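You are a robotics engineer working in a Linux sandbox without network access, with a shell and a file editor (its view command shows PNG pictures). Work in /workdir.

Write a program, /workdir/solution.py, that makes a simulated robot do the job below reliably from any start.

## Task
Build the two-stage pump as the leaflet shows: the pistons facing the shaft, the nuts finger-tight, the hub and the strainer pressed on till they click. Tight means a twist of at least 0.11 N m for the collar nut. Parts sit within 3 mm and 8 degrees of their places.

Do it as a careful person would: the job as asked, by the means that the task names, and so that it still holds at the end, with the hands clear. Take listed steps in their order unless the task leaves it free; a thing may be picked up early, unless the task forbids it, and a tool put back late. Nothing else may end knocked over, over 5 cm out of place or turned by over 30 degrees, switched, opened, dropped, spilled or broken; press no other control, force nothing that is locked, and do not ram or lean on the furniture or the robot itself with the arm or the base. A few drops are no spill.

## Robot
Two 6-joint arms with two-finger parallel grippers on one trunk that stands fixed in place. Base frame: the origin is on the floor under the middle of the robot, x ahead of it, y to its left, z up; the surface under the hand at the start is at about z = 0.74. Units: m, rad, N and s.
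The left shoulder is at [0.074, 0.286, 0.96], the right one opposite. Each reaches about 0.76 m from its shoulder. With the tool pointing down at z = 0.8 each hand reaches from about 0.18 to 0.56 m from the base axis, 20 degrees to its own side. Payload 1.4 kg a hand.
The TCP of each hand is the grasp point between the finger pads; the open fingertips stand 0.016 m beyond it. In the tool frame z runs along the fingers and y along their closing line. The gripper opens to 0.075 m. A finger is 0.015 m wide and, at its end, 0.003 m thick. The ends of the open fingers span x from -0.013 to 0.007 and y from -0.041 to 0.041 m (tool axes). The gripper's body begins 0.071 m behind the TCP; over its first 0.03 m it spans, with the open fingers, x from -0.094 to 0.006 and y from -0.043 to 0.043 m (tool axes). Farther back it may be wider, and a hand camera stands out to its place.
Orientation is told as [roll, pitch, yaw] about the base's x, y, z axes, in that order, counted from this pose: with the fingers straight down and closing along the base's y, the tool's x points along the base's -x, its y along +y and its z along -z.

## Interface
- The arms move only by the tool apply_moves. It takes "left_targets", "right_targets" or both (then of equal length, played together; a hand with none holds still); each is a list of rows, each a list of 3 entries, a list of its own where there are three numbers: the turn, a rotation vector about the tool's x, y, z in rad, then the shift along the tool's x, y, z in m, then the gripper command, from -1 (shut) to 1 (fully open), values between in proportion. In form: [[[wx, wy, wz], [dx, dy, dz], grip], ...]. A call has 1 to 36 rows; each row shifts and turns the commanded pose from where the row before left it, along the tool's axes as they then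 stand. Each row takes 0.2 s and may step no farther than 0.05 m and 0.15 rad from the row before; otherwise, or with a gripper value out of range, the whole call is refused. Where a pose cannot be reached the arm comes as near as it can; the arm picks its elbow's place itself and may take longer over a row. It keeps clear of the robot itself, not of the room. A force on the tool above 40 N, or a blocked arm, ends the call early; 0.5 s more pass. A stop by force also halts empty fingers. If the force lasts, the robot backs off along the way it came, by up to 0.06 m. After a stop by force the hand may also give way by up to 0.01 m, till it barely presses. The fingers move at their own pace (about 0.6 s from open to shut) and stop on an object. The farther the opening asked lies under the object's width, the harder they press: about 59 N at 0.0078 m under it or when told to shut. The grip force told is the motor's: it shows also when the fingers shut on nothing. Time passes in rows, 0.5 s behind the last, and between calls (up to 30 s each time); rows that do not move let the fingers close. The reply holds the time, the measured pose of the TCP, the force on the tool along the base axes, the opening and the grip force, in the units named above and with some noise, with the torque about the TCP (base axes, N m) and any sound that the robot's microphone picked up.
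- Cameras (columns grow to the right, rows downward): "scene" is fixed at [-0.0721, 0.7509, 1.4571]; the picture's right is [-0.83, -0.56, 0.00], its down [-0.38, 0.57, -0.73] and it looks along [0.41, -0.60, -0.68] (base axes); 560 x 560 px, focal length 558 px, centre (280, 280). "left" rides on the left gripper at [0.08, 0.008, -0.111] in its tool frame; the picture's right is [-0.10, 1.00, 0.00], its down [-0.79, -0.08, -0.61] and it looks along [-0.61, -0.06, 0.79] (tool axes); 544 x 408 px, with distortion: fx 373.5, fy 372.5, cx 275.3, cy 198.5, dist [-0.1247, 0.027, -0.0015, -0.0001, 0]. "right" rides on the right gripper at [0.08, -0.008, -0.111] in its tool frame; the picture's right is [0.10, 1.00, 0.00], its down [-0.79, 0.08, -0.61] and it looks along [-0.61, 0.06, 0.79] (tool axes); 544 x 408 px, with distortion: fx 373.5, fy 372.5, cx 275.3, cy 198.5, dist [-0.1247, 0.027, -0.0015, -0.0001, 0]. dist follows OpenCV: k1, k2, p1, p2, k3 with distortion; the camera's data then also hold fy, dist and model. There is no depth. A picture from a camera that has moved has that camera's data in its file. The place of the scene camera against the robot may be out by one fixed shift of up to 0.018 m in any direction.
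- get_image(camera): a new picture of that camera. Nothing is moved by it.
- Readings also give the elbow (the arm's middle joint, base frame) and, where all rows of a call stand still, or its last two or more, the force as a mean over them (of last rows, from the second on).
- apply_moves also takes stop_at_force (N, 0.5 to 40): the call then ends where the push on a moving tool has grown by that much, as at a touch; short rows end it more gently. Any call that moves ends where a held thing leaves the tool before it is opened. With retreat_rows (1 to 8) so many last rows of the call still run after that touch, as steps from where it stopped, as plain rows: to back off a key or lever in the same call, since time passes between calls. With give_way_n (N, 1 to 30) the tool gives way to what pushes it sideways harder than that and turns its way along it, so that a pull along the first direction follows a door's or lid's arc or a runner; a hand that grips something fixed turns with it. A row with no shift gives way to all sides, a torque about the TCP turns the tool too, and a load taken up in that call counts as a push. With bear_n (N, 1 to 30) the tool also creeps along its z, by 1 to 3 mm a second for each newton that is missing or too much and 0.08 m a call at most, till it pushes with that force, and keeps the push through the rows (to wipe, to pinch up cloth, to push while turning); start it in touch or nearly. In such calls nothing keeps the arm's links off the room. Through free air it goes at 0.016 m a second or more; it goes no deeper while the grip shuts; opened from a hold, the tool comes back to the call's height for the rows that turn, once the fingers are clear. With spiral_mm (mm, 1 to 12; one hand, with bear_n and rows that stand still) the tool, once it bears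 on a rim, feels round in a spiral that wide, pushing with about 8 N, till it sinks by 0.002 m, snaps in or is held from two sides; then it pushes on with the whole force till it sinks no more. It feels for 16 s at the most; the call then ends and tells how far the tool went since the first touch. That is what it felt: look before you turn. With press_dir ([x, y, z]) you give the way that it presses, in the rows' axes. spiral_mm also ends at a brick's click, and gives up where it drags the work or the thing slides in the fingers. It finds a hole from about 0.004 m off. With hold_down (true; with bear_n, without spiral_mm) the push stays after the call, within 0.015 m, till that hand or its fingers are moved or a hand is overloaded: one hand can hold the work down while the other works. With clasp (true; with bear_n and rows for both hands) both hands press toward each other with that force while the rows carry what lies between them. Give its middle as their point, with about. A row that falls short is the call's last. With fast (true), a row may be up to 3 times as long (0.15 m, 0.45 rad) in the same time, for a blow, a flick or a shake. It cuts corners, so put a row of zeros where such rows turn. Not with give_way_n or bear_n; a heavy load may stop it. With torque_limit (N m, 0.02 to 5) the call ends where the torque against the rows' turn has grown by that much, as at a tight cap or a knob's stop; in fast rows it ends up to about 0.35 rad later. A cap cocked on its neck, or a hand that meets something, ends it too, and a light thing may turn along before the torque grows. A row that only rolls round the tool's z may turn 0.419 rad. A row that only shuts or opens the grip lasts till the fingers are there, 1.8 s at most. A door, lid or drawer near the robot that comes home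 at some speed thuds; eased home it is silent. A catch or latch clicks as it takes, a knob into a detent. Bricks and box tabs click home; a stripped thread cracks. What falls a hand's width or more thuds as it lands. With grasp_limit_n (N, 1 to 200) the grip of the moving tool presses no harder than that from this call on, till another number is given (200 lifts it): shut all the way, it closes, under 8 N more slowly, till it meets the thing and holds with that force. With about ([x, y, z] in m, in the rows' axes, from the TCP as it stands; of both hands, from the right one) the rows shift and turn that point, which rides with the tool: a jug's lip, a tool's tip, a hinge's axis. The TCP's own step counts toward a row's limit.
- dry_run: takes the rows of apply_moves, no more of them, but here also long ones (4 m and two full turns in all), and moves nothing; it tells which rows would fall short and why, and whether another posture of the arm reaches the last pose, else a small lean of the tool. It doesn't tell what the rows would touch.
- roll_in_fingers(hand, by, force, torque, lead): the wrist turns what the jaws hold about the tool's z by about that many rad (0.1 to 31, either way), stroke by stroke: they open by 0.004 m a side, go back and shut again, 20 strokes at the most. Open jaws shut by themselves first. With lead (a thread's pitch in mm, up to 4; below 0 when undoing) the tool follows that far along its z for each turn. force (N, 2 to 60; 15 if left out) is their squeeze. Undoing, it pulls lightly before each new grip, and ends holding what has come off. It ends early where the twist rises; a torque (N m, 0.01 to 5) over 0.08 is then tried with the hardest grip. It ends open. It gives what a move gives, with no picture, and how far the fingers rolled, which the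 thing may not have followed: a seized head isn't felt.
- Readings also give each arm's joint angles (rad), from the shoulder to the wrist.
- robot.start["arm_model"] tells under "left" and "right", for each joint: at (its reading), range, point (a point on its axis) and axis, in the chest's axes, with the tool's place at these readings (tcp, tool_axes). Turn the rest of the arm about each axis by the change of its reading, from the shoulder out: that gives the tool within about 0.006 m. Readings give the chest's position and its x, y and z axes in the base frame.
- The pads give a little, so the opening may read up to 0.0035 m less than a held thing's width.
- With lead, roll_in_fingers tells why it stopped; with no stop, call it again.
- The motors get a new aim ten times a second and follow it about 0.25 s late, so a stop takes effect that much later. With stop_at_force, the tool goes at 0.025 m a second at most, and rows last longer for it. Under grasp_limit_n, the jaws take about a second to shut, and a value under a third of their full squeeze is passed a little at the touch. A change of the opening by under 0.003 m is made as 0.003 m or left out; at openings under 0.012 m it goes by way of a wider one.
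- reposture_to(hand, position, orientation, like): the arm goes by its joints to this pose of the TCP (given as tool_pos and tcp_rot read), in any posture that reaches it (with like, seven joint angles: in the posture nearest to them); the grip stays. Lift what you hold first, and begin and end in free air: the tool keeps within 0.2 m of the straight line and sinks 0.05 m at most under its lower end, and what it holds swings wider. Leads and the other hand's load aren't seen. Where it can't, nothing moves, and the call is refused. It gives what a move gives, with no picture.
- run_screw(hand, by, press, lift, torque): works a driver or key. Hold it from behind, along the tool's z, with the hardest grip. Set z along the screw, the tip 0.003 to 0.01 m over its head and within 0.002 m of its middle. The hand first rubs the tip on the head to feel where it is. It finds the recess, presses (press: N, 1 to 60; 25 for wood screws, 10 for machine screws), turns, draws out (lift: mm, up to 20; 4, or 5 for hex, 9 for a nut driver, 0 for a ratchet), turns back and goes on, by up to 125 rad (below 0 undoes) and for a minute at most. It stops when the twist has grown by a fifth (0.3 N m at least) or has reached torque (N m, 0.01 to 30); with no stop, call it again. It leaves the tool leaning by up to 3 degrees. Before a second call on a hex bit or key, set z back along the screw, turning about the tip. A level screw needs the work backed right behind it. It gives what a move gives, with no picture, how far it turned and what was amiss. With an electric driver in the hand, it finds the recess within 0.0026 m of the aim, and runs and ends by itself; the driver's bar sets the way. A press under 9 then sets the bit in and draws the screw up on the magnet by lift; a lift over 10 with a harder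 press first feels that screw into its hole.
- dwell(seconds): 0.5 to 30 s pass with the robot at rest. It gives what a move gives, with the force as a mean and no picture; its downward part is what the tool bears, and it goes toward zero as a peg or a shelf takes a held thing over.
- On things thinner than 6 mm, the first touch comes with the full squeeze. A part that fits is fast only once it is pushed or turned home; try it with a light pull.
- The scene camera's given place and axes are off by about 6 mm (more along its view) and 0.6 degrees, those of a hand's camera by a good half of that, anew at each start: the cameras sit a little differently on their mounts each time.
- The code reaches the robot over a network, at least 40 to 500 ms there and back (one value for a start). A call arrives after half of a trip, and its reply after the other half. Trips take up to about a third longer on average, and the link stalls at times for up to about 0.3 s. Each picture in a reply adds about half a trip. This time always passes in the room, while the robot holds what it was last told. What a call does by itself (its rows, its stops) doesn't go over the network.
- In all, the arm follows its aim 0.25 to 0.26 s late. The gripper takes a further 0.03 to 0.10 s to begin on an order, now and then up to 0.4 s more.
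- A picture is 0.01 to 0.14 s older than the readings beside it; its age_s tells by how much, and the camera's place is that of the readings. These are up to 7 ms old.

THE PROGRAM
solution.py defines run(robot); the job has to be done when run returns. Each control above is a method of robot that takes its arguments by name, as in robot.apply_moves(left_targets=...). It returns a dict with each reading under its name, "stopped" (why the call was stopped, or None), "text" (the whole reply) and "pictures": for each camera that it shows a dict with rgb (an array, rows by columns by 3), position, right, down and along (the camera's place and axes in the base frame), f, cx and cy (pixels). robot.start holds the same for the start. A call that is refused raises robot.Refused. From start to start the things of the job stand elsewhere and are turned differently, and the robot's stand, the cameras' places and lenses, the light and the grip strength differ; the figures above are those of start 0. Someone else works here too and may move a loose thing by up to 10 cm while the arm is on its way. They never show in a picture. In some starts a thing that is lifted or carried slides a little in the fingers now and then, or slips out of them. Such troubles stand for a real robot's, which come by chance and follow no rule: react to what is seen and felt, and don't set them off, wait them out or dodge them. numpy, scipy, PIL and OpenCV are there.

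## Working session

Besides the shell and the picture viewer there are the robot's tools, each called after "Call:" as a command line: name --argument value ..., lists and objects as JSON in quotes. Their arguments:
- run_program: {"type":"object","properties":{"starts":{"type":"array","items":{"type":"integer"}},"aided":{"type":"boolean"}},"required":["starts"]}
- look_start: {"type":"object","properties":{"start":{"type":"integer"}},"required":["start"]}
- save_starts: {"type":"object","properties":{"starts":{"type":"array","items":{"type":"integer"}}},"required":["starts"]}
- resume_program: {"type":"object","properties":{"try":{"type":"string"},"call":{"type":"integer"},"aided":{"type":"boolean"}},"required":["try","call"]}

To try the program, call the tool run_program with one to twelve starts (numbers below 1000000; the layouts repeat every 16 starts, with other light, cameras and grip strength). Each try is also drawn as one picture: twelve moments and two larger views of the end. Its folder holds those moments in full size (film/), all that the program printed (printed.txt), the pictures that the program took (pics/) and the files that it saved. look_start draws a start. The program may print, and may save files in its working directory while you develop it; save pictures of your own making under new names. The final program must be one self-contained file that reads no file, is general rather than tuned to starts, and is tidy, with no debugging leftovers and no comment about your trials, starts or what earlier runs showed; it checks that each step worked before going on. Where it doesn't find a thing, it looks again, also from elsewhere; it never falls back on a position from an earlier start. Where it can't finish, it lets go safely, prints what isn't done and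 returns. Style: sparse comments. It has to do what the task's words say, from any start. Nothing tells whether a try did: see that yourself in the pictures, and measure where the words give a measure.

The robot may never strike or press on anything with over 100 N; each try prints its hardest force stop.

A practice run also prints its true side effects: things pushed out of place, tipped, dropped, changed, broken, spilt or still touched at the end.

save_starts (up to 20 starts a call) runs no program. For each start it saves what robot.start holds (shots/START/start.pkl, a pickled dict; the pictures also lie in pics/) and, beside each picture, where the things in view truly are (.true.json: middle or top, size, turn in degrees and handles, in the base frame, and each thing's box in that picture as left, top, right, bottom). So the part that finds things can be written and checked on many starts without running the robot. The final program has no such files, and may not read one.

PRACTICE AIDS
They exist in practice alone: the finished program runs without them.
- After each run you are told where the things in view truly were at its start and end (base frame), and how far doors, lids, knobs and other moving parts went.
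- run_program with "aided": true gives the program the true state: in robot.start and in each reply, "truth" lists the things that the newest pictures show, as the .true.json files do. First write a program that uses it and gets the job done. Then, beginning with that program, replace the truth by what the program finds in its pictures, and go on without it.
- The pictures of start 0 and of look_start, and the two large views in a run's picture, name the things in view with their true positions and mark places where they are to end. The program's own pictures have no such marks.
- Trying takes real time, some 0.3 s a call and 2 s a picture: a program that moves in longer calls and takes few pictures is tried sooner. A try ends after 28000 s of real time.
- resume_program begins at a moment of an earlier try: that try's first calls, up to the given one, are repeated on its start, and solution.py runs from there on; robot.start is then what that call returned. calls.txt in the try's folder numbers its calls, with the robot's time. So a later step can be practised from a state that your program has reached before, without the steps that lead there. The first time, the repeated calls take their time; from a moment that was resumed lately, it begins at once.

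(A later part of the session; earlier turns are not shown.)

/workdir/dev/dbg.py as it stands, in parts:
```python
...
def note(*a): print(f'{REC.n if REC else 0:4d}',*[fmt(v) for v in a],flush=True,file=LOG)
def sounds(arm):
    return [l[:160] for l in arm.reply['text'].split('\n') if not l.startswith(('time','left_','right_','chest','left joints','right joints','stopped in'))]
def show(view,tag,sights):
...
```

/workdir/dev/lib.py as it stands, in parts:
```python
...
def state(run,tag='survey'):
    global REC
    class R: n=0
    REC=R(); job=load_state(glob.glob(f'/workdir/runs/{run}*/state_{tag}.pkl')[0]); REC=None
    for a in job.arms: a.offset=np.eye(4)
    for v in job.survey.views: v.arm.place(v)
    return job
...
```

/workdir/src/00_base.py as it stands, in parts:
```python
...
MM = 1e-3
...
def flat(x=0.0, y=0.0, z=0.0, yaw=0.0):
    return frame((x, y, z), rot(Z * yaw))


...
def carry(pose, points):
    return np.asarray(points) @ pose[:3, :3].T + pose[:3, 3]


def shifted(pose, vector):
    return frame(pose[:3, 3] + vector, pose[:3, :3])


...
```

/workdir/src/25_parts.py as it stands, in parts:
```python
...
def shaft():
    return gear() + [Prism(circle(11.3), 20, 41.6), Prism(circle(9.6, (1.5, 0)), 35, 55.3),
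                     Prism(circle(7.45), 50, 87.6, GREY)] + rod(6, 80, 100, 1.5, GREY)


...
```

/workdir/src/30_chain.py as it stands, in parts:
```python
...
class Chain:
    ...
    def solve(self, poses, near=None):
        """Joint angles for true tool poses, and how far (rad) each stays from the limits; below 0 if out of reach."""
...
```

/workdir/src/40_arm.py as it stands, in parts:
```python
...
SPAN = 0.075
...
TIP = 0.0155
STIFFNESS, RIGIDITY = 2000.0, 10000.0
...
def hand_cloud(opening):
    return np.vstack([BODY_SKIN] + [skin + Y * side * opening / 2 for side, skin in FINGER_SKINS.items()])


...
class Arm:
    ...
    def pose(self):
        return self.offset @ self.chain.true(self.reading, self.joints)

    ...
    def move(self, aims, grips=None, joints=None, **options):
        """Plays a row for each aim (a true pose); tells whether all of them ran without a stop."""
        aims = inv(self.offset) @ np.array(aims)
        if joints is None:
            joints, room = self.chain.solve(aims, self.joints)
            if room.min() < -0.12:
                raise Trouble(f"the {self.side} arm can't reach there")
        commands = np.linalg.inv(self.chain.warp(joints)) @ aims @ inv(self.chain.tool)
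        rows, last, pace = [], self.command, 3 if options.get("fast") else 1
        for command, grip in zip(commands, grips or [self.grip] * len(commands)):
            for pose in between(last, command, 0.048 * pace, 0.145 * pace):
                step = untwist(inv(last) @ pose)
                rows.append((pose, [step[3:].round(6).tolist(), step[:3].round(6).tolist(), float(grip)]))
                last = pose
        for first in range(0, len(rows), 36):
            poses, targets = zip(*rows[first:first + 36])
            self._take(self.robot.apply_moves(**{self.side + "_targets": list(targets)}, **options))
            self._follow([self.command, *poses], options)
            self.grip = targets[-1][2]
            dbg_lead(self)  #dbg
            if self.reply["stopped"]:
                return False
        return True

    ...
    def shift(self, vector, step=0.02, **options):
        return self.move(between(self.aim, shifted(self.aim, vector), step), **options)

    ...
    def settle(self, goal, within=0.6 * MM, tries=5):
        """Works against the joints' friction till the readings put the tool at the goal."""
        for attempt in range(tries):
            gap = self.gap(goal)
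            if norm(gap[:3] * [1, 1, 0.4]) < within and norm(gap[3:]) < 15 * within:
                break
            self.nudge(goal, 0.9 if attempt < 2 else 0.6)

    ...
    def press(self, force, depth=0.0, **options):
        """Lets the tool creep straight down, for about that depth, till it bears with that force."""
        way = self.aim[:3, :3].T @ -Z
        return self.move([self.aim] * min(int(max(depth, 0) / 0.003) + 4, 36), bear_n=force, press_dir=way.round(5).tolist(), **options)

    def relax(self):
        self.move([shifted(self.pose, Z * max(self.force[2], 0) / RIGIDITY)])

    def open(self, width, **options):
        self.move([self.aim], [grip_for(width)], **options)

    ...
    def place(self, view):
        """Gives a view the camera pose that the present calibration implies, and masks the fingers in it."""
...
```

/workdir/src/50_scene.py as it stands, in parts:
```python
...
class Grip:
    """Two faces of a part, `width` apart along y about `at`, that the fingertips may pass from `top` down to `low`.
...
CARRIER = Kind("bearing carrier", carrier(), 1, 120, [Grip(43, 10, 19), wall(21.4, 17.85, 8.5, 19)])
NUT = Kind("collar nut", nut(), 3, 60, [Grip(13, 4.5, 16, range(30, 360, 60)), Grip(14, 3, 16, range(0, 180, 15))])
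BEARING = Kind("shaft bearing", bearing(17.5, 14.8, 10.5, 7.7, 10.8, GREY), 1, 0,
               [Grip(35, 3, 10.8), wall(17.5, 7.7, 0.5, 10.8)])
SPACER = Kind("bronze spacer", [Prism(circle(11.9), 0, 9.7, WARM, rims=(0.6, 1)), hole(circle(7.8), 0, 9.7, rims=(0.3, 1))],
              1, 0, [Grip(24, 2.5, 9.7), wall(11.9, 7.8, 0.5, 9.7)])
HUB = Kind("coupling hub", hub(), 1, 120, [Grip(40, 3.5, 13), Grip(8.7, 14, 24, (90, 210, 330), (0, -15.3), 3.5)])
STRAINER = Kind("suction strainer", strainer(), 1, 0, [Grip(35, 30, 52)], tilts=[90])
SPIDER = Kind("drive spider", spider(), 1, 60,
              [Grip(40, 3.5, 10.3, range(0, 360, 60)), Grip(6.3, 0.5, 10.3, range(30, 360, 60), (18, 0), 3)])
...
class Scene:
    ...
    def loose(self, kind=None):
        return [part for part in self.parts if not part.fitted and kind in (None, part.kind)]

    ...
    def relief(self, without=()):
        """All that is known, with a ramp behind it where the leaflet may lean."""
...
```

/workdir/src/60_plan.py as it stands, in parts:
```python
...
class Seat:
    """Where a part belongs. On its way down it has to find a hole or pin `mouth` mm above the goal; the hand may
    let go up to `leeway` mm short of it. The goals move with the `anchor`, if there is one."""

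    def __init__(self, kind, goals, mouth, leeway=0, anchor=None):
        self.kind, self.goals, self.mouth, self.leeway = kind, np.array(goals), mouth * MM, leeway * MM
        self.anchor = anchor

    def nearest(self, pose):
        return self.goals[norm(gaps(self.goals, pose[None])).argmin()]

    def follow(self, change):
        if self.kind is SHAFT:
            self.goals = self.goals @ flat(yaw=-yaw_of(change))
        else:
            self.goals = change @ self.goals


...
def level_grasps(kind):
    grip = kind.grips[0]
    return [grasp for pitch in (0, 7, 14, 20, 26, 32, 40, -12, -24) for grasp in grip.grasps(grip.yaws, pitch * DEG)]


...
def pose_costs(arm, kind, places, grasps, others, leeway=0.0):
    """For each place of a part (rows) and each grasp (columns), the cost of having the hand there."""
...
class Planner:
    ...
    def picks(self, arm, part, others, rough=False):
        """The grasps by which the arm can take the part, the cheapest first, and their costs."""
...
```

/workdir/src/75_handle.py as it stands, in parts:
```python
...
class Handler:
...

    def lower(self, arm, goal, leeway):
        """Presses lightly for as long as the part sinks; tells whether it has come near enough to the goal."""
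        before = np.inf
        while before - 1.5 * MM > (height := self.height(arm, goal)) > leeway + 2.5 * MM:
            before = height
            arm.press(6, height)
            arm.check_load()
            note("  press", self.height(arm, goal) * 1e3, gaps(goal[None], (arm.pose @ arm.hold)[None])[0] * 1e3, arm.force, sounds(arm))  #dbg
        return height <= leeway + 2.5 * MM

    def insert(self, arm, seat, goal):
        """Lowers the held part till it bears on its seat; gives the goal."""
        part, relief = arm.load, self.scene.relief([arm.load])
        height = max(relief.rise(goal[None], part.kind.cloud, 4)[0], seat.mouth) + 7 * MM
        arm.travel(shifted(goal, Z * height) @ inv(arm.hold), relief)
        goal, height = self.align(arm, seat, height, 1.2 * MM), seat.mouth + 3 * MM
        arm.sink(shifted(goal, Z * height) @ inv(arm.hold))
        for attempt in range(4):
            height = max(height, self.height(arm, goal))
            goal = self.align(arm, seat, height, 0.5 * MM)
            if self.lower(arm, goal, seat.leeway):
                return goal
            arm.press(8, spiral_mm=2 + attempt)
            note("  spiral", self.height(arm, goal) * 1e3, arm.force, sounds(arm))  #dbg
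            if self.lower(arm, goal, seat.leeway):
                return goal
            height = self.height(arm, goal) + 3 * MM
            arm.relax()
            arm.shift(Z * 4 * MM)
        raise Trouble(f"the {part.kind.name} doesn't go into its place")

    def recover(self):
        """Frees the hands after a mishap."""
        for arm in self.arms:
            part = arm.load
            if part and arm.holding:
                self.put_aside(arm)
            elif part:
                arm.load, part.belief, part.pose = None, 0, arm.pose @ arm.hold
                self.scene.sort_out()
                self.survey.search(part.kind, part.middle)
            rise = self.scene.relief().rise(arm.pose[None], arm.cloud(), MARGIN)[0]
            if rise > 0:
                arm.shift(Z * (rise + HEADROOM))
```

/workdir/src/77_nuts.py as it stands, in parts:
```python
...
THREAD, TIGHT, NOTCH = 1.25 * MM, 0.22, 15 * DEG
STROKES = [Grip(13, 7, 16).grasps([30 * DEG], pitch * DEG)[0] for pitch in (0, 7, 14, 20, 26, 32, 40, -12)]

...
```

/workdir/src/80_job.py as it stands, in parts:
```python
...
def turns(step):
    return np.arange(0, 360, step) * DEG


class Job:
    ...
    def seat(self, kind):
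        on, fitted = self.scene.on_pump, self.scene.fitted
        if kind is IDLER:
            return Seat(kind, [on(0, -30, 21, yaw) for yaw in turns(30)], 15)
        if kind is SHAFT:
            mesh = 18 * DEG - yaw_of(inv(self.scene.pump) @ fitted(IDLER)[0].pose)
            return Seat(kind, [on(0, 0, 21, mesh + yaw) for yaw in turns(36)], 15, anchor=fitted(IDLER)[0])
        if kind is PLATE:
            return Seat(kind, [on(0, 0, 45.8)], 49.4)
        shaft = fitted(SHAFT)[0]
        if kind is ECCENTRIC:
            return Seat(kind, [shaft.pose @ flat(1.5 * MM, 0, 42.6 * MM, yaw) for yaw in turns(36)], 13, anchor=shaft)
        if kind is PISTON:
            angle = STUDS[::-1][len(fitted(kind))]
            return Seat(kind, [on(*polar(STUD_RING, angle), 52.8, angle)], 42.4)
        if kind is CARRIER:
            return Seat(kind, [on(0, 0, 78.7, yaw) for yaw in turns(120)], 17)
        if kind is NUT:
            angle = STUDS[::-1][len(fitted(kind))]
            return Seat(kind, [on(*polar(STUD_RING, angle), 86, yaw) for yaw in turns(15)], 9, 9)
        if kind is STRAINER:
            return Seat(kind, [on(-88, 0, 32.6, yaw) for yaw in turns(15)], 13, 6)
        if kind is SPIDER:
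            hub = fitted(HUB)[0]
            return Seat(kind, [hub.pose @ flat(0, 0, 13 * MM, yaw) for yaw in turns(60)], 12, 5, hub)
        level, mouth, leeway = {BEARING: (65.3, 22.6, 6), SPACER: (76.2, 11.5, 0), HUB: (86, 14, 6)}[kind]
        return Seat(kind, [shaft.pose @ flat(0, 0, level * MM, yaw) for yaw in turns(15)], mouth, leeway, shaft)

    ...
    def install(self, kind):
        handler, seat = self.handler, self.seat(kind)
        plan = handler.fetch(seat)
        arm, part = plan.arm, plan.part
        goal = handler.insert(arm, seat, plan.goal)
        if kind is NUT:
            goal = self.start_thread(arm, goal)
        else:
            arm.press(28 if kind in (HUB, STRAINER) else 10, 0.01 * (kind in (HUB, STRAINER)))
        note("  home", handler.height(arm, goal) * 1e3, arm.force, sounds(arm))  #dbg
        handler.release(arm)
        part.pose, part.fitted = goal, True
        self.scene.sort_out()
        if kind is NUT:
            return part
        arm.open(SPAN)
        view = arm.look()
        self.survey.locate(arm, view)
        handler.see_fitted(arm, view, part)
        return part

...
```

```bash
cd /workdir; grep -vE "  (pump|held|align) " runs/018*/log.txt | cut -c1-230
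```

```text
 397 collar nut left 0.22 True tool [7.0 0.0] [0.368 -0.098 0.748] 13
 399   seen collar nut [1.0 0.6 -0.0 0.0 -0.0 -23.2]
 401   part 0.705 0.656 138 [0.6 -0.3 -0.6 0.0 -0.0 13.3]
 410   closed 16.8 13 [-0.8 -0.6 -1.9 3.1 -1.6 3.4] [2.2 -2.1 -0.4]
 411 TROUBLE the fingers miss the collar nut
 412 collar nut left 0.393 True tool [7.0 -0.0] [0.370 -0.098 0.748] 13
 414   seen collar nut bronze spacer collar nut [-3.8 0.3 -0.0 -0.0 0.0 -90.0]
 416   part 0.633 0.577 117 [0.1 -0.3 -0.1 -0.0 -0.0 51.3]
 419   part 0.635 0.613 134 [0.6 0.1 -0.4 -0.0 -0.0 32.4]
 426   closed 16.8 13 [-0.4 -0.1 -0.9 -2.5 -3.9 3.6] [0.100 1.400 0.000]
 427 TROUBLE the fingers miss the collar nut
 428 collar nut left 0.347 True tool [7.0 0.0] [0.366 -0.098 0.748] 13
 430   seen collar nut bronze spacer [2.4 2.1 -0.0 0.0 -0.0 -221.3]
 432   part 0.531 0.484 127 [-3.3 -1.6 -0.4 -0.0 -0.0 96.4]
 435   part 0.574 0.519 132 [0.3 -0.2 -0.0 -0.0 -0.0 93.9]
 444   closed 12.3 13 [0.6 -0.4 -0.1 0.4 2.2 -2.0] [-0.200 -0.200 -0.400]
 464   press 6.58 [0.1 0.8 -5.9 6.0 1.3 -0.4] [0.3 -0.6 7.0] 
 465   home -2.29e-14 [0.4 -3.2 8.0] 
 468 spanner left 0.237 180 pitch 6.98
 470   fitted collar nut 0.696 134 [0.1 0.1 0.3 -0.0 0.0 7.1] [40.7 -23.6 92.5 0.0 0.0 -2072.6]
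 477   fitted collar nut 0.577 130 [-0.0 -0.1 -2.3 0.0 0.0 -513.0] [40.6 -23.5 90.2 0.0 0.0 -2585.6]
 477   spun 4.22 [-1.6 -1.2 0.8] 888
 477 TROUBLE the left arm can't reach there
 478 spanner left 0.391 180 pitch 6.98
 480   fitted collar nut 0.629 134 [0.037 -0.055 -0.341 0.000 0.000 0.185] [40.6 -23.5 89.9 0.0 0.0 -2585.4]
 487   fitted collar nut 0.545 126 [-0.0 -0.0 -1.6 0.0 0.0 13.5] [40.6 -23.5 88.3 0.0 0.0 -2571.9]
 487   spun 2.31 [-0.949 -1.246 0.595] 912
 489   fitted collar nut 0.581 124 [0.0 -0.1 -0.5 0.0 0.0 22.6] [40.5 -23.4 87.8 0.0 0.0 -2549.2]
 489   spun 1.78 [-1.7 -0.9 1.4] 918
 489 TROUBLE the left arm can't reach there
 490 spanner left 0.737 120 pitch 6.98
 492   fitted collar nut 0.633 134 [0.3 0.4 0.2 -0.0 0.0 -16.1] [40.6 -23.9 88.0 0.0 0.0 -2565.3]
 495   pull 30 119 12 [0.150 0.000 0.020] [1.8 -1.6 5.5] None 
 497   pull -0.707 120 12.3 [0.130 -0.030 0.000] [3.9 -2.3 -0.4] None 
 499   pull -0.49 119 12.3 [-0.070 -0.150 0.060] [-1.6 0.1 0.1] None 
 501   pull -0.596 119 12.3 [0.120 0.070 0.200] [3.7 -2.7 0.1] None 
 503   pull -1.47 6.15 12.3 [0.030 -0.030 -0.110] [1.7 -1.2 0.5] stopped in row 4 (left hand): the torque grew by the amount asked; the commanded pose is now the measured one 
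 504   pull 6.15 9.95 12.3 [0.100 0.060 -0.100] [3.2 -0.8 1.9] stopped in row 4 (left hand): the torque grew by the amount asked; the commanded pose is now the measured one 
 505   twist [0.040 0.020 0.020] [0.9 -0.3 4.6 8.1 -10.6 -18.4] 
 506   twist [-0.020 0.000 0.130] [1.0 -0.4 4.6 8.0 -11.6 -29.6] 
 508   fitted collar nut 0.734 108 [-0.0 -0.1 -1.5 0.0 0.0 -687.3] [40.6 -23.9 86.5 -0.0 -0.0 3030.7]
 508   tight True 0.505
 508 STATE 8 real 161 s sim 960
 509 collar nut right 0.409 True tool [13.9 0.0] [0.365 -0.253 0.748] 13
 512   seen collar nut [3.6 1.2 -0.0 -0.0 -0.0 89.2]
 514   part 0.709 0.627 133 [-0.3 -0.8 0.4 -0.0 -0.0 6.5]
 519   closed 12 13 [-0.4 0.3 -0.3 0.4 2.2 5.4] [0.4 0.1 1.9]
 526   press 6.31 [0.6 1.0 -5.7 -3.2 1.6 -3.2] [0.2 1.0 5.7] 
 527   home 5.3e-14 [-1.0 -2.9 2.8] 
 530 spanner left 0.198 180 pitch -0
 533   fitted collar nut 0.564 136 [-0.3 -0.4 0.9 0.0 -0.0 -8.9] [-40.7 -24.0 92.0 0.0 -0.0 528.9]
 540   fitted collar nut 0.531 124 [-0.0 0.2 -2.1 -0.0 -0.0 -245.0] [-40.9 -23.8 90.0 0.0 -0.0 283.9]
 540   spun 3.96 [1.0 0.4 2.2] 1.03e+03
 543   fitted collar nut 0.552 114 [-0.1 0.1 -2.0 -0.0 -0.0 5.5] [-41.0 -23.7 87.9 0.0 -0.0 289.4]
 543   spun 1.95 [1.4 -0.5 2.8] 1.05e+03
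 544   pull 0 179 12 [-0.130 -0.150 0.060] [0.100 0.100 0.500] None 
 544 TROUBLE the left arm can't reach there
 545 spanner left 0.774 180 pitch 6.98
 548   fitted collar nut 0.635 133 [-0.0 -0.0 -0.4 0.0 -0.0 2.4] [-41.0 -23.8 87.5 0.0 -0.0 291.9]
 551 TROUBLE the left arm can't reach there
 552 spanner left 0.805 180 pitch 6.98
 554   fitted collar nut 0.615 133 [-0.0 0.1 -0.1 0.0 -0.0 2.8] [-41.0 -23.7 87.5 0.0 -0.0 294.6]
 558   pull 0 179 12.3 [-0.040 -0.110 0.040] [1.000 -0.200 0.500] None 
 559 TROUBLE the left arm can't reach there
 560 spanner left 0.805 180 pitch 6.98
 562   fitted collar nut 0.685 110 [-0.0 -0.0 -0.5 0.0 -0.0 5.8] [-41.0 -23.8 86.9 0.0 -0.0 300.4]
 567 TROUBLE the left arm can't reach there
 568 spanner left 0.804 180 pitch 6.98
 570   fitted collar nut 0.68 110 [-0.0 0.0 0.0 0.0 -0.0 -4.0] [-41.1 -23.7 86.9 0.0 -0.0 296.5]
 575   pull 15 179 12 [0.050 0.210 0.040] [2.2 -1.9 3.1] None 
 575 TROUBLE the left arm can't reach there
 576 spanner left 0.804 180 pitch 6.98
 578   fitted collar nut 0.657 109 [0.0 -0.0 -0.5 0.0 -0.0 241.3] [-41.0 -23.8 86.5 0.0 -0.0 537.8]
 581   pull 15 133 13 [0.040 0.020 -0.010] [-1.000 1.000 -0.200] stopped in row 17 (left hand): the torque grew by the amount asked; the commanded pose is now the measured one 
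 582   pull 133 138 12.5 [-0.020 -0.140 0.090] [-0.6 1.8 -0.1] stopped in row 4 (left hand): the torque grew by the amount asked; the commanded pose is now the measured one 
 583   twist [-0.110 -0.080 0.170] [0.6 3.4 0.1 12.6 4.8 -17.5] 
 584   twist [-0.020 -0.150 0.200] [0.7 3.4 -0.0 13.1 2.5 -32.9] 
 586   fitted collar nut 0.613 109 [-0.4 0.1 0.5 -0.0 -0.0 -160.5] [-41.5 -23.9 87.0 0.0 -0.0 377.3]
 586   tight True 0.995
 586 STATE 9 real 300 s sim 1.13e+03
 587 collar nut right 2.3 True tool [25.1 0.0] [0.563 -0.125 0.748] 13
 590   seen  [0.000 0.000 0.000 0.000 0.000 0.000]
 590   part 0.656 0.553 135 [-0.0 0.2 0.4 0.0 -0.0 -69.0]
 592   part 0.69 0.612 129 [-0.6 1.8 0.3 0.0 -0.0 -37.7]
 599   closed 16 13 [0.1 0.1 -0.8 1.2 1.6 0.1] [-2.5 -1.0 -0.1]
 615   press 7.43 [0.2 2.1 -6.9 -3.8 1.4 -2.9] [-1.6 -1.7 5.3] 
 615   home -3.05e-14 [-1.6 -1.7 5.3] 
 618 spanner left 0.191 180 pitch -0
 621   fitted collar nut 0.556 133 [-0.1 0.2 -0.9 -0.0 -0.0 -7.0] [-0.2 47.2 92.5 -0.0 -0.0 257.6]
 628   fitted collar nut 0.581 110 [-0.1 0.1 -2.2 -0.0 -0.0 266.8] [-0.2 47.2 90.2 -0.0 -0.0 524.5]
 628   spun 4.24 [1.054 0.818 0.745] 1.2e+03
 632   fitted collar nut 0.595 126 [-0.1 0.1 -2.4 -0.0 -0.0 29.4] [-0.3 47.2 87.9 -0.0 -0.0 553.9]
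 632   spun 1.87 [1.392 1.264 0.748] 1.22e+03
 633   pull 0 180 12.3 [0.040 0.100 0.060] [3.4 -1.2 -0.8] None 
 635   pull -0.272 180 12.3 [0.030 0.200 0.020] [2.9 -2.0 0.0] None 
 635 TROUBLE the left arm can't reach there
 636 spanner left 0.551 180 pitch 6.98
 639   fitted collar nut 0.655 110 [-0.0 -0.0 -1.1 0.0 -0.0 -14.2] [-0.3 47.2 86.7 -0.0 -0.0 539.7]
 641 TROUBLE the left arm can't reach there
 642 spanner left 0.85 180 pitch -0
 644   fitted collar nut 0.603 111 [0.0 -0.0 -0.1 -0.0 -0.0 -16.3] [-0.3 47.2 86.6 -0.0 -0.0 523.4]
 650   pull 0 134 12 [-0.100 -0.050 -0.080] [-1.0 2.6 0.0] stopped in row 19 (left hand): the torque grew by the amount asked; the commanded pose is now the measured one 
 651   pull 134 138 12 [-0.090 -0.010 -0.160] [-2.8 3.2 0.5] stopped in row 4 (left hand): the torque grew by the amount asked; the commanded pose is now the measured one 
 652   twist [0.090 -0.130 -0.050] [0.8 3.2 2.5 3.6 0.4 -18.6] 
 653   twist [-0.060 -0.080 0.090] [1.0 3.6 2.4 3.6 1.1 -33.6] 
 655   fitted collar nut 0.541 128 [-0.3 0.1 0.8 -0.0 -0.0 730.0] [-0.7 47.1 87.4 -0.0 -0.0 1253.4]
 655   tight True 1.41
 655 STATE 10 real 435 s sim 1.27e+03
 656 TROUBLE no way is found to take the shaft bearing
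 656 TROUBLE no way is found to take the shaft bearing
 656 TROUBLE no way is found to take the shaft bearing
 656 TROUBLE no way is found to take the shaft bearing
 656 TROUBLE no way is found to take the shaft bearing
 656 TROUBLE no way is found to take the shaft bearing
```

```bash
cd /workdir; cat dev/lib.py; cat dev/t19.py; cat dev/t20.py
```

```text
import glob,sys,os,time
sys.path.insert(0,'/workdir/dev')
from dl import *
for _f in sorted(glob.glob('/workdir/src/*.py')):
    exec(compile(open(_f).read(),_f,'exec'),globals())
exec(compile(open('/workdir/dev/dbg.py').read(),'dbg.py','exec'),globals())
def overlay(v,items,s=2,roi=None,col=(255,255,0)):
    im=cv2.resize(v.rgb,None,fx=s,fy=s,interpolation=cv2.INTER_CUBIC)
    for it in items:
        _,_,px,n,w=v.edges(it[0],it[1],it[2] if len(it)>2 else ())
        for u in px:
            q=np.round((u+0.5)*s-0.5).astype(int)
            if s>=4: cv2.circle(im,tuple(int(a) for a in q),1,col,-1)
            else: im[max(q[1],0):q[1]+1+(s>2),max(q[0],0):q[0]+1+(s>2)]=col
    if roi is not None:
        c,r=roi; c=np.round(np.array(c)*s).astype(int); r=int(r*s); im=np.pad(im,((r,r),(r,r),(0,0)))[max(c[1],0):max(c[1],0)+2*r,max(c[0],0):max(c[0],0)+2*r]
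    return im[::-1,::-1]
def state(run,tag='survey'):
    global REC
    class R: n=0
    REC=R(); job=load_state(glob.glob(f'/workdir/runs/{run}*/state_{tag}.pkl')[0]); REC=None
    for a in job.arms: a.offset=np.eye(4)
    for v in job.survey.views: v.arm.place(v)
    return job
def score_scene(sc,truth,verbose=True):
    TP=truth_parts([t for t in truth if t['name']!='gear board']); pairs=[]
    for q in TP:
        c=[(norm((p.middle-q.middle)[:2]),i) for i,p in enumerate(sc.parts) if p.kind is q.kind]
        if c and min(c)[0]<.04: pairs.append((q,sc.parts[min(c)[1]]))
        else: print('MISSING',q.kind.name,q.middle)
    a=np.array([q.middle[:2] for q,p in pairs]); b=np.array([p.middle[:2] for q,p in pairs]); u,_,vt=np.linalg.svd((b-b.mean(0)).T@(a-a.mean(0))); R=u@vt
    e=(b-b.mean(0))-(a-a.mean(0))@R.T; th=math.atan2(R[1,0],R[0,0]); out=[]
    for (q,p),d in zip(pairs,e):
        dy=wrap(yaw_of(p.pose)-yaw_of(q.pose)-th,q.kind.period)/DEG if q.kind.period and q.upright else math.acos(np.clip(p.pose[:3,2]@q.pose[:3,2],-1,1))/DEG
        out.append('%s b%.1f e%.0f z%.0f y%.0f'%(q.kind.name.split()[-1][:4],p.belief,norm(d)*1e3,(p.middle-q.middle)[2]*1e3,dy))
    if verbose: print(' | '.join(out))
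    print('extra',[(p.kind.name,round(p.belief,1),p.middle.round(2)) for p in sc.guesses if p not in [b for a,b in pairs]])
from t20 import *
A=lambda step,end=360:np.arange(0,end,step)*DEG
def desc(p,seat):
    g=p.part.pose@p.grasp.pose
    return '%s%.1f%s%d%s'%('' if p.part.kind is seat.kind else '('+p.part.kind.name+')',p.cost,p.arm.side[0],round(math.asin(-g[2,0])/DEG),'/%d'%round(math.asin(g[2,1])/DEG) if abs(g[2,1])>.05 else '')+('w%d'%(p.grasp.width*1e3) if p.grasp.width!=p.part.kind.grips[0].width else '')+('' if p.final else '>' if tilt_of(p.goal)<.5 else '~>')
for n in map(int,sys.argv[1:]):
    arms,sc=setup(n); O=sc.on_pump
    pl=Planner(arms,sc); t=time.time()
    seats=[Seat(IDLER,[O(0,-30,21,a) for a in A(30)],15),Seat(SHAFT,[O(0,0,21,a) for a in A(36)],15),Seat(PLATE,[O(0,0,45.8)],49),Seat(ECCENTRIC,[O(1.5,0,63.6,a) for a in A(30)],13)]
    seats+=[Seat(PISTON,[O(*polar(47,a),52.8,a)],42) for a in STUDS[::-1]]+[Seat(CARRIER,[O(0,0,78.7,a) for a in A(120)],17)]+[Seat(NUT,[O(*polar(47,s),86,a) for a in A(20)],9) for s in STUDS]
    seats+=[Seat(BEARING,[O(0,0,86.3,a) for a in A(30)],22,9),Seat(SPACER,[O(0,0,97.2,a) for a in A(30)],11),Seat(HUB,[O(0,0,107,a) for a in A(30)],14),Seat(STRAINER,[O(-88,0,32.6,a) for a in A(30)],13),Seat(SPIDER,[O(0,0,120,a) for a in A(60)],12,9)]
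    out=[]
    built=[np.c_[slab(-.062,.062,-.062,.062,0)[:,:2]@sc.pump[:2,:2].T+sc.pump[:2,3],np.full(124*124,TABLE+.105)]]
    for q in sc.loose():
        if q.kind is BOARD: continue
        now=sc.relief([q]); later=Relief(built,now)
        if pl.effort(q,later,False)>3:
            a,b=pl.effort(q,now),pl.effort(q,later)
            if b>a+1 and b>4:
                seat=[s for s in seats if s.kind is q.kind][0]
                try: p=pl.choose(seat,[q],False); out.append('EARLY '+q.kind.name+' '+desc(p,seat)); p.part.pose=p.goal; sc.sort_out()
                except Trouble: out.append('EARLY NONE '+q.kind.name)
    for seat in seats:
        s=seat.kind.name.split()[-1][:3]+' '
        for _ in range(4):
            try: p=pl.choose(seat,sc.loose(seat.kind))
            except Trouble as e: s+='NONE' if sc.loose(seat.kind) else '-'; q=(sc.loose(seat.kind)+[Part(seat.kind,0)])[0]; q.pose=seat.goals[0]; q.fitted=True; sc.guesses+=[q]*(q not in sc.guesses); sc.sort_out(); break
            s+=desc(p,seat)
            p.part.pose=p.goal; p.part.fitted=p.final; sc.sort_out()
            if p.final: break
        if '>' in s or 'NONE' in s or p.cost>3: out.append(s)
    print(n,'%.0fs'%(time.time()-t),', '.join(out),flush=True)
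from fake import *
import json
P=pickle.load(open('/workdir/tmp/pumps.pkl','rb'))
def setup(n):
    r=Fake(n); arms=[Arm(r,s) for s in('left','right')]; sc=Scene(); sc.pump=flat(*P[n][:2,3],TABLE); O=sc.on_pump
    T={(t['name'],tuple(t['centre'])):t for f in glob.glob(f'../shots/{n}/pics/*.true.json') for t in json.load(open(f))['things']}
    sc.guesses=truth_parts([t for t in T.values() if t['name']!='gear board'])+[Part(BOARD,O(0,190,0))]; sc.sort_out()
    sc.patch=ConvexHull(np.vstack([carry(sc.pump,HOUSING.hull)[:,:2]]+[p.middle[:2] for p in sc.parts])).equations
    return arms,sc
if __name__=='__main__':
  for n in range(16):
    arms,sc=setup(n); pl=Planner(arms,sc)
    for p in sc.loose():
        if p.kind is BOARD: continue
        o=sc.relief([p]); c=min(min(pl.picks(a,p,o)[1],default=np.inf) for a in arms)
        if c>3.5:
            g=grasps_of(p.kind,p.pose); poses=p.pose@g; s=''
            for a in arms:
                r0=a.chain.solve(poses)[1]>0
                if r0.any():
                    lift=max(o.rise(p.pose[None],p.kind.cloud,MARGIN)[0],p.kind.height-p.kind.tip)+HEADROOM
                    r1=np.isfinite(strain(a,poses,lift)); b=o.rise(poses,BODY_SKIN,6)<-.004; f=o.rise(poses,finger_cloud(p.kind.width+2*SLACK),1.5)<-.0008
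                    s+=f' {a.side} d={norm(p.middle[:2]-a.chain.shoulder[:2]):.3f} reach {r0.sum()} lift{lift*1e3:.0f} {r1.sum()} body {(r0&b).sum()} fing {(r0&f).sum()} all {(r1&b&f).sum()}'
            print(n,p.kind.name,p.middle.round(3),'rel',((p.middle-sc.pump[:3,3])*1e3).round(),'c %.1f'%c,s,flush=True)
```

```bash
cd /workdir; python dev/vv.py 18 401:part 416:part 446:held 601:held 508:fitted 655:fitted -r 55 -n 3 -s 3
```

```text
6
```

View /workdir/tmp/v.png

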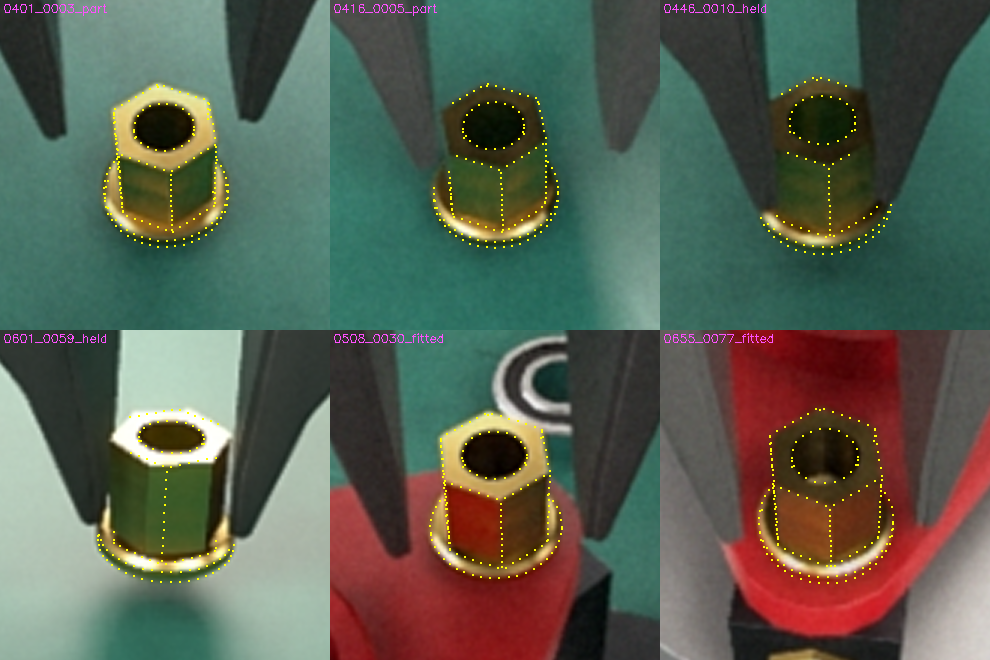

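```bash
cd /workdir/dev; cat > t21.py <<'P'
from lib import *
job=state('018','10'); sc=job.scene; pl=job.planner
for kind in (BEARING,SPACER,HUB,STRAINER):
    seat=job.seat(kind); p=sc.loose(kind)[0]; o=sc.relief([p])
    g=level_grasps(kind)
    print(kind.name,p.middle,[ (a.side, min(pl.picks(a,p,o)[1],default=9e9).__round__(2), min(pl.picks(a,p,o,True)[1],default=9e9).__round__(2),[round(pose_costs(a,kind,seat.goals,g,o,l*MM).min(),2) for l in (0,6,8,10)]) for a in job.arms])
P
python t21.py
```

```text
shaft bearing [0.55 0.11 0.75] [('left', np.float64(0.22), np.float64(0.22), [np.float64(inf), np.float64(inf), np.float64(inf), np.float64(0.0)]), ('right', np.float64(2.42), np.float64(2.42), [np.float64(inf), np.float64(inf), np.float64(inf), np.float64(0.85)])]
bronze spacer [ 0.29 -0.11  0.74] [('left', np.float64(0.03), np.float64(0.03), [np.float64(0.3), np.float64(0.3), np.float64(0.3), np.float64(0.3)]), ('right', np.float64(0.0), np.float64(0.0), [np.float64(1.15), np.float64(1.15), np.float64(1.15), np.float64(1.15)])]
coupling hub [0.54 0.28 0.75] [('left', np.float64(0.04), np.float64(0.04), [np.float64(0.02), np.float64(0.02), np.float64(0.02), np.float64(0.02)]), ('right', 9000000000.0, 9000000000.0, [np.float64(0.85), np.float64(0.85), np.float64(0.85), np.float64(0.85)])]
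suction strainer [0.22 0.03 0.77] [('left', np.float64(0.0), np.float64(0.0), [np.float64(0.0), np.float64(0.0), np.float64(0.0), np.float64(0.0)]), ('right', np.float64(0.0), np.float64(0.0), [np.float64(0.27), np.float64(0.2), np.float64(0.2), np.float64(0.2)])]
```

```bash
cd /workdir; python - <<'P'
def sub(f,a,b,n=1):
    s=open(f).read(); assert s.count(a)>=1,(f,a); open(f,'w').write(s.replace(a,b))
sub('src/40_arm.py','''            joints, room = self.chain.solve(aims, self.joints)
            if room.min() < -0.12:
''','''            joints, room = self.chain.solve(aims, self.joints)
            if room.min() < -0.12:
                joints, room = self.chain.solve(aims)
            if room.min() < -0.12:
''')
sub('src/50_scene.py','[Grip(13, 4.5, 16, range(30, 360, 60)), Grip(14, 3, 16, range(0, 180, 15))]','[Grip(13, 7, 16, range(30, 360, 60)), Grip(14, 5, 16, range(0, 180, 15))]')
sub('src/50_scene.py','[Grip(35, 3, 10.8), wall','[Grip(35, 4.4, 10.8), wall')
sub('src/77_nuts.py','STROKES = [Grip(13, 7, 16)','STROKES = [NUT.grips[0]')
sub('src/60_plan.py','''    """Where a part belongs. On its way down it has to find a hole or pin `mouth` mm above the goal; the hand may
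    let go up to `leeway` mm short of it. The goals move with the `anchor`, if there is one."""

    def __init__(self, kind, goals, mouth, leeway=0, anchor=None):
        self.kind, self.goals, self.mouth, self.leeway = kind, np.array(goals), mouth * MM, leeway * MM
        self.anchor = anchor
''','''    """Where a part belongs. On its way down it has to find a hole or pin `mouth` mm above the goal. A light push
    may leave it `short` mm above the goal, and the fingers may be held up by `leeway` mm. The goals move with the
    `anchor`, if there is one."""

    def __init__(self, kind, goals, mouth, short=0, leeway=0, anchor=None):
        self.kind, self.goals, self.anchor = kind, np.array(goals), anchor
        self.mouth, self.short, self.leeway = mouth * MM, short * MM, leeway * MM
''')
sub('src/75_handle.py','''    def lower(self, arm, goal, leeway):''','''    def lower(self, arm, goal, short):''')
sub('src/75_handle.py','> leeway + 2.5 * MM:','> short + 2.5 * MM:')
sub('src/75_handle.py','<= leeway + 2.5 * MM','<= short + 2.5 * MM')
sub('src/75_handle.py','self.lower(arm, goal, seat.leeway)','self.lower(arm, goal, seat.short)')
sub('src/75_handle.py','''    def recover(self):''','''    def push(self, arm, part, width, force):
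        """Pushes on the part under the hand with the fingertips; tells how far it stands above its place."""
        arm.open(width)
        tips = hand_cloud(width)
        top = part.pose[2, 3] + part.kind.height
        arm.settle(shifted(arm.pose, (part.pose[:3, 3] - carry(arm.pose, Z * TIP)) * [1, 1, 0]), MM, 2)
        arm.press(force, carry(arm.pose, tips)[:, 2].min() - top)
        height = carry(arm.pose, tips)[:, 2].min() - top + max(arm.force[2], 0) / RIGIDITY
        note("  pushed", height * 1e3, arm.force, sounds(arm))  #dbg
        arm.relax()
        arm.shift(Z * 0.02)
        return height

    def recover(self):''')
sub('src/80_job.py','for yaw in turns(15)], 9, 9)','for yaw in turns(15)], 9, 6)')
sub('src/80_job.py','for yaw in turns(60)], 12, 5, hub)','for yaw in turns(60)], 12, 5, 5, hub)')
sub('src/80_job.py','''        level, mouth, leeway = {BEARING: (65.3, 22.6, 6), SPACER: (76.2, 11.5, 0), HUB: (86, 14, 6)}[kind]
        return Seat(kind, [shaft.pose @ flat(0, 0, level * MM, yaw) for yaw in turns(15)], mouth, leeway, shaft)''','''        level, *travel = {BEARING: (65.3, 22.6, 7, 9), SPACER: (76.2, 11.5), HUB: (86, 14, 6)}[kind]
        return Seat(kind, [shaft.pose @ flat(0, 0, level * MM, yaw) for yaw in turns(15)], *travel, anchor=shaft)''')
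sub('src/80_job.py','''        arm.open(SPAN)
''','''        if kind in (BEARING, SPIDER, HUB, STRAINER):
            handler.push(arm, part, {BEARING: 0.022, HUB: 0.024}.get(kind, 0.008), 10)
        arm.open(SPAN)
''')
sub('dev/dbg.py',"""'right joints','stopped in'))]""","""'right joints','stopped in'))]+[(k,v) for k,v in arm.reply.items() if not k.startswith(('left','right','chest','time','text','stopped','pictures','truth'))]""")
P
./mk dbg a3 -r 15:7
```

```text
015_start14 [' 397 STATE 7 real 1033 s sim 767\n']
2355 lines
```

Call:
resume_program --try "015_start14" --call 397

```text
start 14: the program ran to its end; ended at 1359 s after 337 calls; force stops 0; side effects: none; picture: runs/019_start14/film.png
truly, at the start (base frame, m): drive shaft middle [0.227, 0.158, 0.79], turned 148.0 degrees; idler gear middle [0.548, 0.054, 0.761], turned 108.0 degrees; port plate middle [0.286, 0.496, 0.749], turned 122.0 degrees; eccentric bearing middle [0.397, -0.045, 0.747], turned 6.0 degrees; piston element middle [0.461, -0.041, 0.753], turned -49.0 degrees; piston element middle [0.32, -0.213, 0.753], turned -37.0 degrees; piston element middle [0.549, -0.282, 0.753], turned -162.0 degrees; bearing carrier middle [0.502, 0.439, 0.749], turned -40.0 degrees; shaft bearing middle [0.545, 0.093, 0.745], turned 174.0 degrees; bronze spacer middle [0.284, -0.121, 0.745], turned -106.0 degrees; drive spider middle [0.538, -0.023, 0.745], turned -85.0 degrees; collar nut middle [0.352, -0.262, 0.748], turned -139.0 degrees; collar nut middle [0.359, -0.11, 0.748], turned -127.0 degrees; collar nut middle [0.55, -0.142, 0.748], turned 19.0 degrees; coupling hub middle [0.55, 0.253, 0.752], turned -149.0 degrees; suction strainer middle [0.218, 0.028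, 0.766], turned -68.0 degrees
truly, at the end (base frame, m): port plate middle [0.401, 0.1, 0.793], turned -90.0 degrees; piston element middle [0.4, 0.142, 0.805], turned 90.0 degrees; bearing carrier middle [0.401, 0.112, 0.828], turned -90.0 degrees; drive spider middle [0.538, -0.023, 0.745], turned -85.0 degrees; collar nut middle [0.441, 0.076, 0.834], turned -6.0 degrees; collar nut middle [0.4, 0.147, 0.834], turned -50.0 degrees; coupling hub middle [0.4, 0.1, 0.861], turned -178.0 degrees; suction strainer middle [0.218, 0.028, 0.766], turned -68.0 degrees; gear board middle [0.39, 0.29, 0.75], turned -90.0 degrees
Trying again: the left arm didn't arrive.
Trying again: the fingers meet something by the suction strainer.
Trying again: the left arm didn't arrive.
Trying again: the fingers meet something by the suction strainer.
Trying again: the left arm didn't arrive.
Trying again: the fingers meet something by the suction strainer.
Trying again: the left arm didn't arrive.
FAIL the left arm didn't arrive
```

```bash
cd /workdir; grep -vE "  (pump|held|align|twist|spun|seen|part) " runs/019*/log.txt | sed 's/stopped in row \([0-9]*\).*measured one/STOP\1/' | cut -c1-200
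```

```text
 397 collar nut left 0.525 True tool [7.0 0.0] [0.368 -0.098 0.748] 13
 407   closed 12 13 [0.1 1.7 2.0 -3.8 3.5 1.5] [-0.200 0.700 -0.100]
 426   press 5.82 [0.4 1.5 -5.1 3.3 -0.6 3.9] [1.4 -0.3 7.6] 
 427   home -4.84e-14 [2.5 -1.7 7.7] 
 430 spanner left 0.234 180 pitch 6.98
 433   fitted collar nut 0.64 137 [-0.1 0.0 1.1 -0.0 -0.0 -2.6] [40.8 -23.6 92.5 -0.0 -0.0 2354.0]
 443   fitted collar nut 0.571 136 [0.2 0.0 -2.4 -0.0 0.0 274.6] [40.6 -23.5 90.1 -0.0 -0.0 2628.7]
 447   fitted collar nut 0.588 136 [0.0 0.0 -2.4 -0.0 0.0 2.9] [40.6 -23.5 87.7 -0.0 -0.0 2631.6]
 448   pull 0 180 12 [0.050 0.080 0.030] [3.1 -3.5 -0.8] None 
 450   pull -0.318 180 12 [0.100 0.130 0.040] [3.1 -2.3 2.0] None 
 452   pull -0.197 91.4 12 [0.030 -0.120 -0.090] [1.9 -1.0 0.4] STOP14 
 453   pull 91.4 95.2 12 [-0.040 -0.080 -0.160] [1.100 1.400 0.200] STOP4 
 457   fitted collar nut 0.638 104 [0.1 0.5 -0.4 -0.0 0.0 377.9] [40.3 -23.9 87.4 -0.0 -0.0 3009.5]
 457   tight True 1.36
 457 STATE 8 real 126 s sim 895
 458 collar nut right 0.708 True tool [13.9 0.0] [0.368 -0.250 0.748] 13
 466   closed 12.3 13 [-0.3 0.1 0.1 -5.9 3.8 -1.8] [0.000 -0.300 0.600]
 477   press 6.29 [-0.4 -0.2 -5.5 -7.3 3.1 -5.0] [1.2 1.4 7.4] 
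 478   home 4.95e-14 [-2.4 -3.8 4.5] 
 481 spanner left 0.199 180 pitch -0
 484   fitted collar nut 0.576 136 [-0.3 -0.4 0.6 0.0 -0.0 -5.7] [-40.8 -24.0 92.1 0.0 -0.0 526.1]
 491   fitted collar nut 0.529 125 [-0.1 0.3 -1.9 -0.0 -0.0 37.4] [-41.0 -23.8 90.2 0.0 -0.0 563.5]
 495   fitted collar nut 0.529 126 [-0.0 0.1 -2.4 -0.0 -0.0 -566.0] [-41.0 -23.7 87.7 0.0 -0.0 -2.5]
 496   pull 0 179 13 [-0.020 -0.200 -0.010] [0.500 -0.800 0.700] None 
 498   pull -1.45 179 12 [0.020 -0.160 0.010] [0.600 -1.500 0.500] None 
 500   pull -1.34 165 12 [-0.060 -0.010 -0.100] [-1.2 3.3 0.8] STOP23 
 502   pull -14.9 -11.6 12.3 [0.060 0.060 -0.170] [2.4 -0.7 0.9] STOP4 
 506   fitted collar nut 0.601 101 [-0.1 0.1 -1.9 -0.0 -0.0 420.6] [-41.1 -23.7 85.9 -0.0 -0.0 418.1]
 506   tight True -0.114
 506 STATE 9 real 234 s sim 1.02e+03
 507 collar nut right 2.7 True tool [25.1 0.0] [0.563 -0.125 0.748] 13
 518   closed 12.3 13 [0.1 -0.3 -0.3 -3.1 2.1 -1.2] [1.9 0.3 1.4]
 536   press 6.38 [-0.3 -0.5 -5.6 -11.1 5.1 0.9] [0.7 1.7 8.3] 
 536   home 2.71e-15 [0.7 1.7 8.3] 
 539 spanner left 0.191 180 pitch -0
 542   fitted collar nut 0.585 127 [-0.1 0.1 0.1 -0.0 -0.0 -10.2] [-0.1 47.1 92.5 -0.0 -0.0 250.7]
 549   fitted collar nut 0.608 131 [-0.1 0.1 -2.2 -0.0 -0.0 276.3] [-0.3 47.2 90.3 -0.0 -0.0 526.9]
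 553   fitted collar nut 0.6 133 [-0.1 0.1 -2.4 -0.0 -0.0 0.9] [-0.3 47.2 87.9 -0.0 -0.0 527.8]
 554   pull 0 179 12 [-0.200 -0.170 -0.010] [1.7 -0.2 0.1] None 
 556   pull -1.1 179 12.3 [0.030 0.110 0.020] [2.5 -1.5 1.1] None 
 558   pull -0.698 135 12 [-0.080 -0.110 -0.160] [-2.1 3.4 -0.5] STOP20 
 559   pull 135 140 12 [-0.060 -0.130 -0.150] [-2.5 2.7 -0.7] STOP4 
 563   fitted collar nut 0.569 131 [-0.3 0.1 -0.3 -0.0 -0.0 668.1] [-0.6 47.2 87.6 -0.0 -0.0 1196.0]
 563   tight True 1.62
 563 STATE 10 real 348 s sim 1.14e+03
 564 shaft bearing left 0.416 True tool [13.9 -0.0] [0.548 0.112 0.745] 35
 565 TROUBLE the left arm didn't arrive
 566 shaft bearing left 0.416 True tool [13.9 -0.0] [0.548 0.112 0.745] 35
 579   closed 33.5 35 [-0.0 0.7 -0.1 1.2 2.3 0.8] [-2.3 1.1 -0.4]
 583   fitted drive shaft 0.584 74.4 [0.1 0.1 -0.0 -7.2 5.7 7.5] [-0.0 0.0 21.1 -7.5 -13.8 2926.4]
 586   fitted drive shaft 0.609 53.4 [0.1 0.0 -0.0 1.1 6.6 -1.2] [-0.1 0.0 21.1 -17.0 -11.2 2925.1]
 592   fitted drive shaft 0.507 57.1 [-0.1 0.0 0.1 -0.4 -11.3 -2.4] [-0.0 -0.0 21.2 -0.5 -13.6 2922.9]
 597   fitted drive shaft 0.555 64.9 [-0.0 0.0 0.0 -0.2 -0.1 -3.0] [-0.0 -0.0 21.2 -0.3 -13.9 2919.9]
 598   press 5.53 [-0.2 0.9 -5.0 4.9 2.8 -1.9] [1.1 -0.2 5.8] stops so far: 1 ('stops so far', 1)
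 599   home 5.03 [0.3 1.3 8.7] stops so far: 1 ('stops so far', 1)
 605   pushed -0.542 [0.5 -0.3 11.7] stops so far: 1 ('stops so far', 1)
 609   fitted shaft bearing 0.767 79.6 [0.0 0.2 -0.2 -9.8 -0.7 -0.0] [-0.3 -0.5 86.3 -0.6 -9.8 825.5]
 609 STATE 11 real 415 s sim 1.2e+03
 609 bronze spacer left 0.328 True tool [-0.000 0.000] [0.293 -0.112 0.745] 24
 619   closed 22.5 24 [-0.3 -0.2 -0.6 2.1 5.0 0.8] [0.6 -2.4 2.6]
 623   fitted drive shaft 0.492 46.4 [0.0 -0.0 -0.0 2.7 4.5 -0.7] [-0.0 -0.0 21.2 -6.5 -9.1 2919.2]
 632   fitted drive shaft 0.307 44 [-0.0 0.0 0.0 -1.0 -2.4 0.5] [-0.0 -0.0 21.2 -3.1 -10.9 2919.7]
 635   fitted drive shaft 0.553 45.8 [0.0 -0.0 0.0 1.7 0.2 -0.2] [-0.0 -0.0 21.2 -3.2 -8.4 2919.5]
 638   fitted drive shaft 0.438 53.9 [0.002 0.015 0.028 -1.159 -0.208 0.550] [-0.0 -0.0 21.2 -3.1 -10.1 2920.0]
 643   press -0.754 [-0.6 -0.2 1.5 2.8 -3.0 0.8] [-0.2 0.2 7.7] stops so far: 1 ('stops so far', 1)
 644   home -1.17 [-1.6 0.7 8.4] stops so far: 1 ('stops so far', 1)
 649   fitted bronze spacer 0.601 55 [-0.2 0.1 -0.1 -1.3 -6.0 -0.0] [-0.2 -0.3 97.3 1.9 -1.0 -1530.5]
 649 STATE 12 real 459 s sim 1.25e+03
 649 coupling hub left 0.0834 True tool [7.0 -0.0] [0.544 0.275 0.753] 40
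 659   closed 39 40 [0.1 -0.8 -0.6 2.4 -1.2 3.9] [3.5 -1.2 1.3]
 663   fitted drive shaft 0 0 [0.000 0.000 0.000 0.000 0.000 0.000] [-0.0 -0.0 21.2 -3.1 -10.1 2920.0]
 669   fitted drive shaft 0 0 [0.000 0.000 0.000 0.000 0.000 0.000] [-0.0 -0.0 21.2 -3.1 -10.1 2920.0]
 674   fitted drive shaft 0 0 [0.000 0.000 0.000 0.000 0.000 0.000] [-0.0 -0.0 21.2 -3.1 -10.1 2920.0]
 676   press 3.04 [0.4 0.2 -2.1 -0.5 -1.2 0.7] [1.0 -0.9 9.2] stops so far: 1 ('stops so far', 1)
 677   home 0.15 [-1.6 0.4 26.3] heard: snap stops so far: 1 ('heard', 'snap') ('stops so far', 1)
 682   pushed 0.476 [-1.8 -0.3 8.4] stops so far: 1 ('stops so far', 1)
 686   fitted coupling hub 0.538 338 [-0.1 -0.4 0.5 -4.2 -0.7 -1.4] [-0.0 -0.9 107.7 1.0 -9.0 1086.1]
 686 STATE 13 real 495 s sim 1.29e+03
 686 suction strainer left 0.0846 True tool [7.0 0.0] [0.220 0.027 0.766] 35
 701 TROUBLE the fingers meet something by the suction strainer
 702 suction strainer left 0.114 True tool [7.0 -0.0] [0.222 0.034 0.766] 35
 704 TROUBLE the left arm didn't arrive
 704 suction strainer left 0.114 True tool [7.0 -0.0] [0.222 0.034 0.766] 35
 716 TROUBLE the fingers meet something by the suction strainer
 717 suction strainer left 0.183 True tool [7.0 -0.0] [0.220 0.033 0.766] 35
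 719 TROUBLE the left arm didn't arrive
 719 suction strainer left 0.183 True tool [7.0 -0.0] [0.220 0.033 0.766] 35
 731 TROUBLE the fingers meet something by the suction strainer
 731 suction strainer right 0.449 True tool [7.0 -0.0] [0.221 0.034 0.766] 35
 734 TROUBLE the left arm didn't arrive
```

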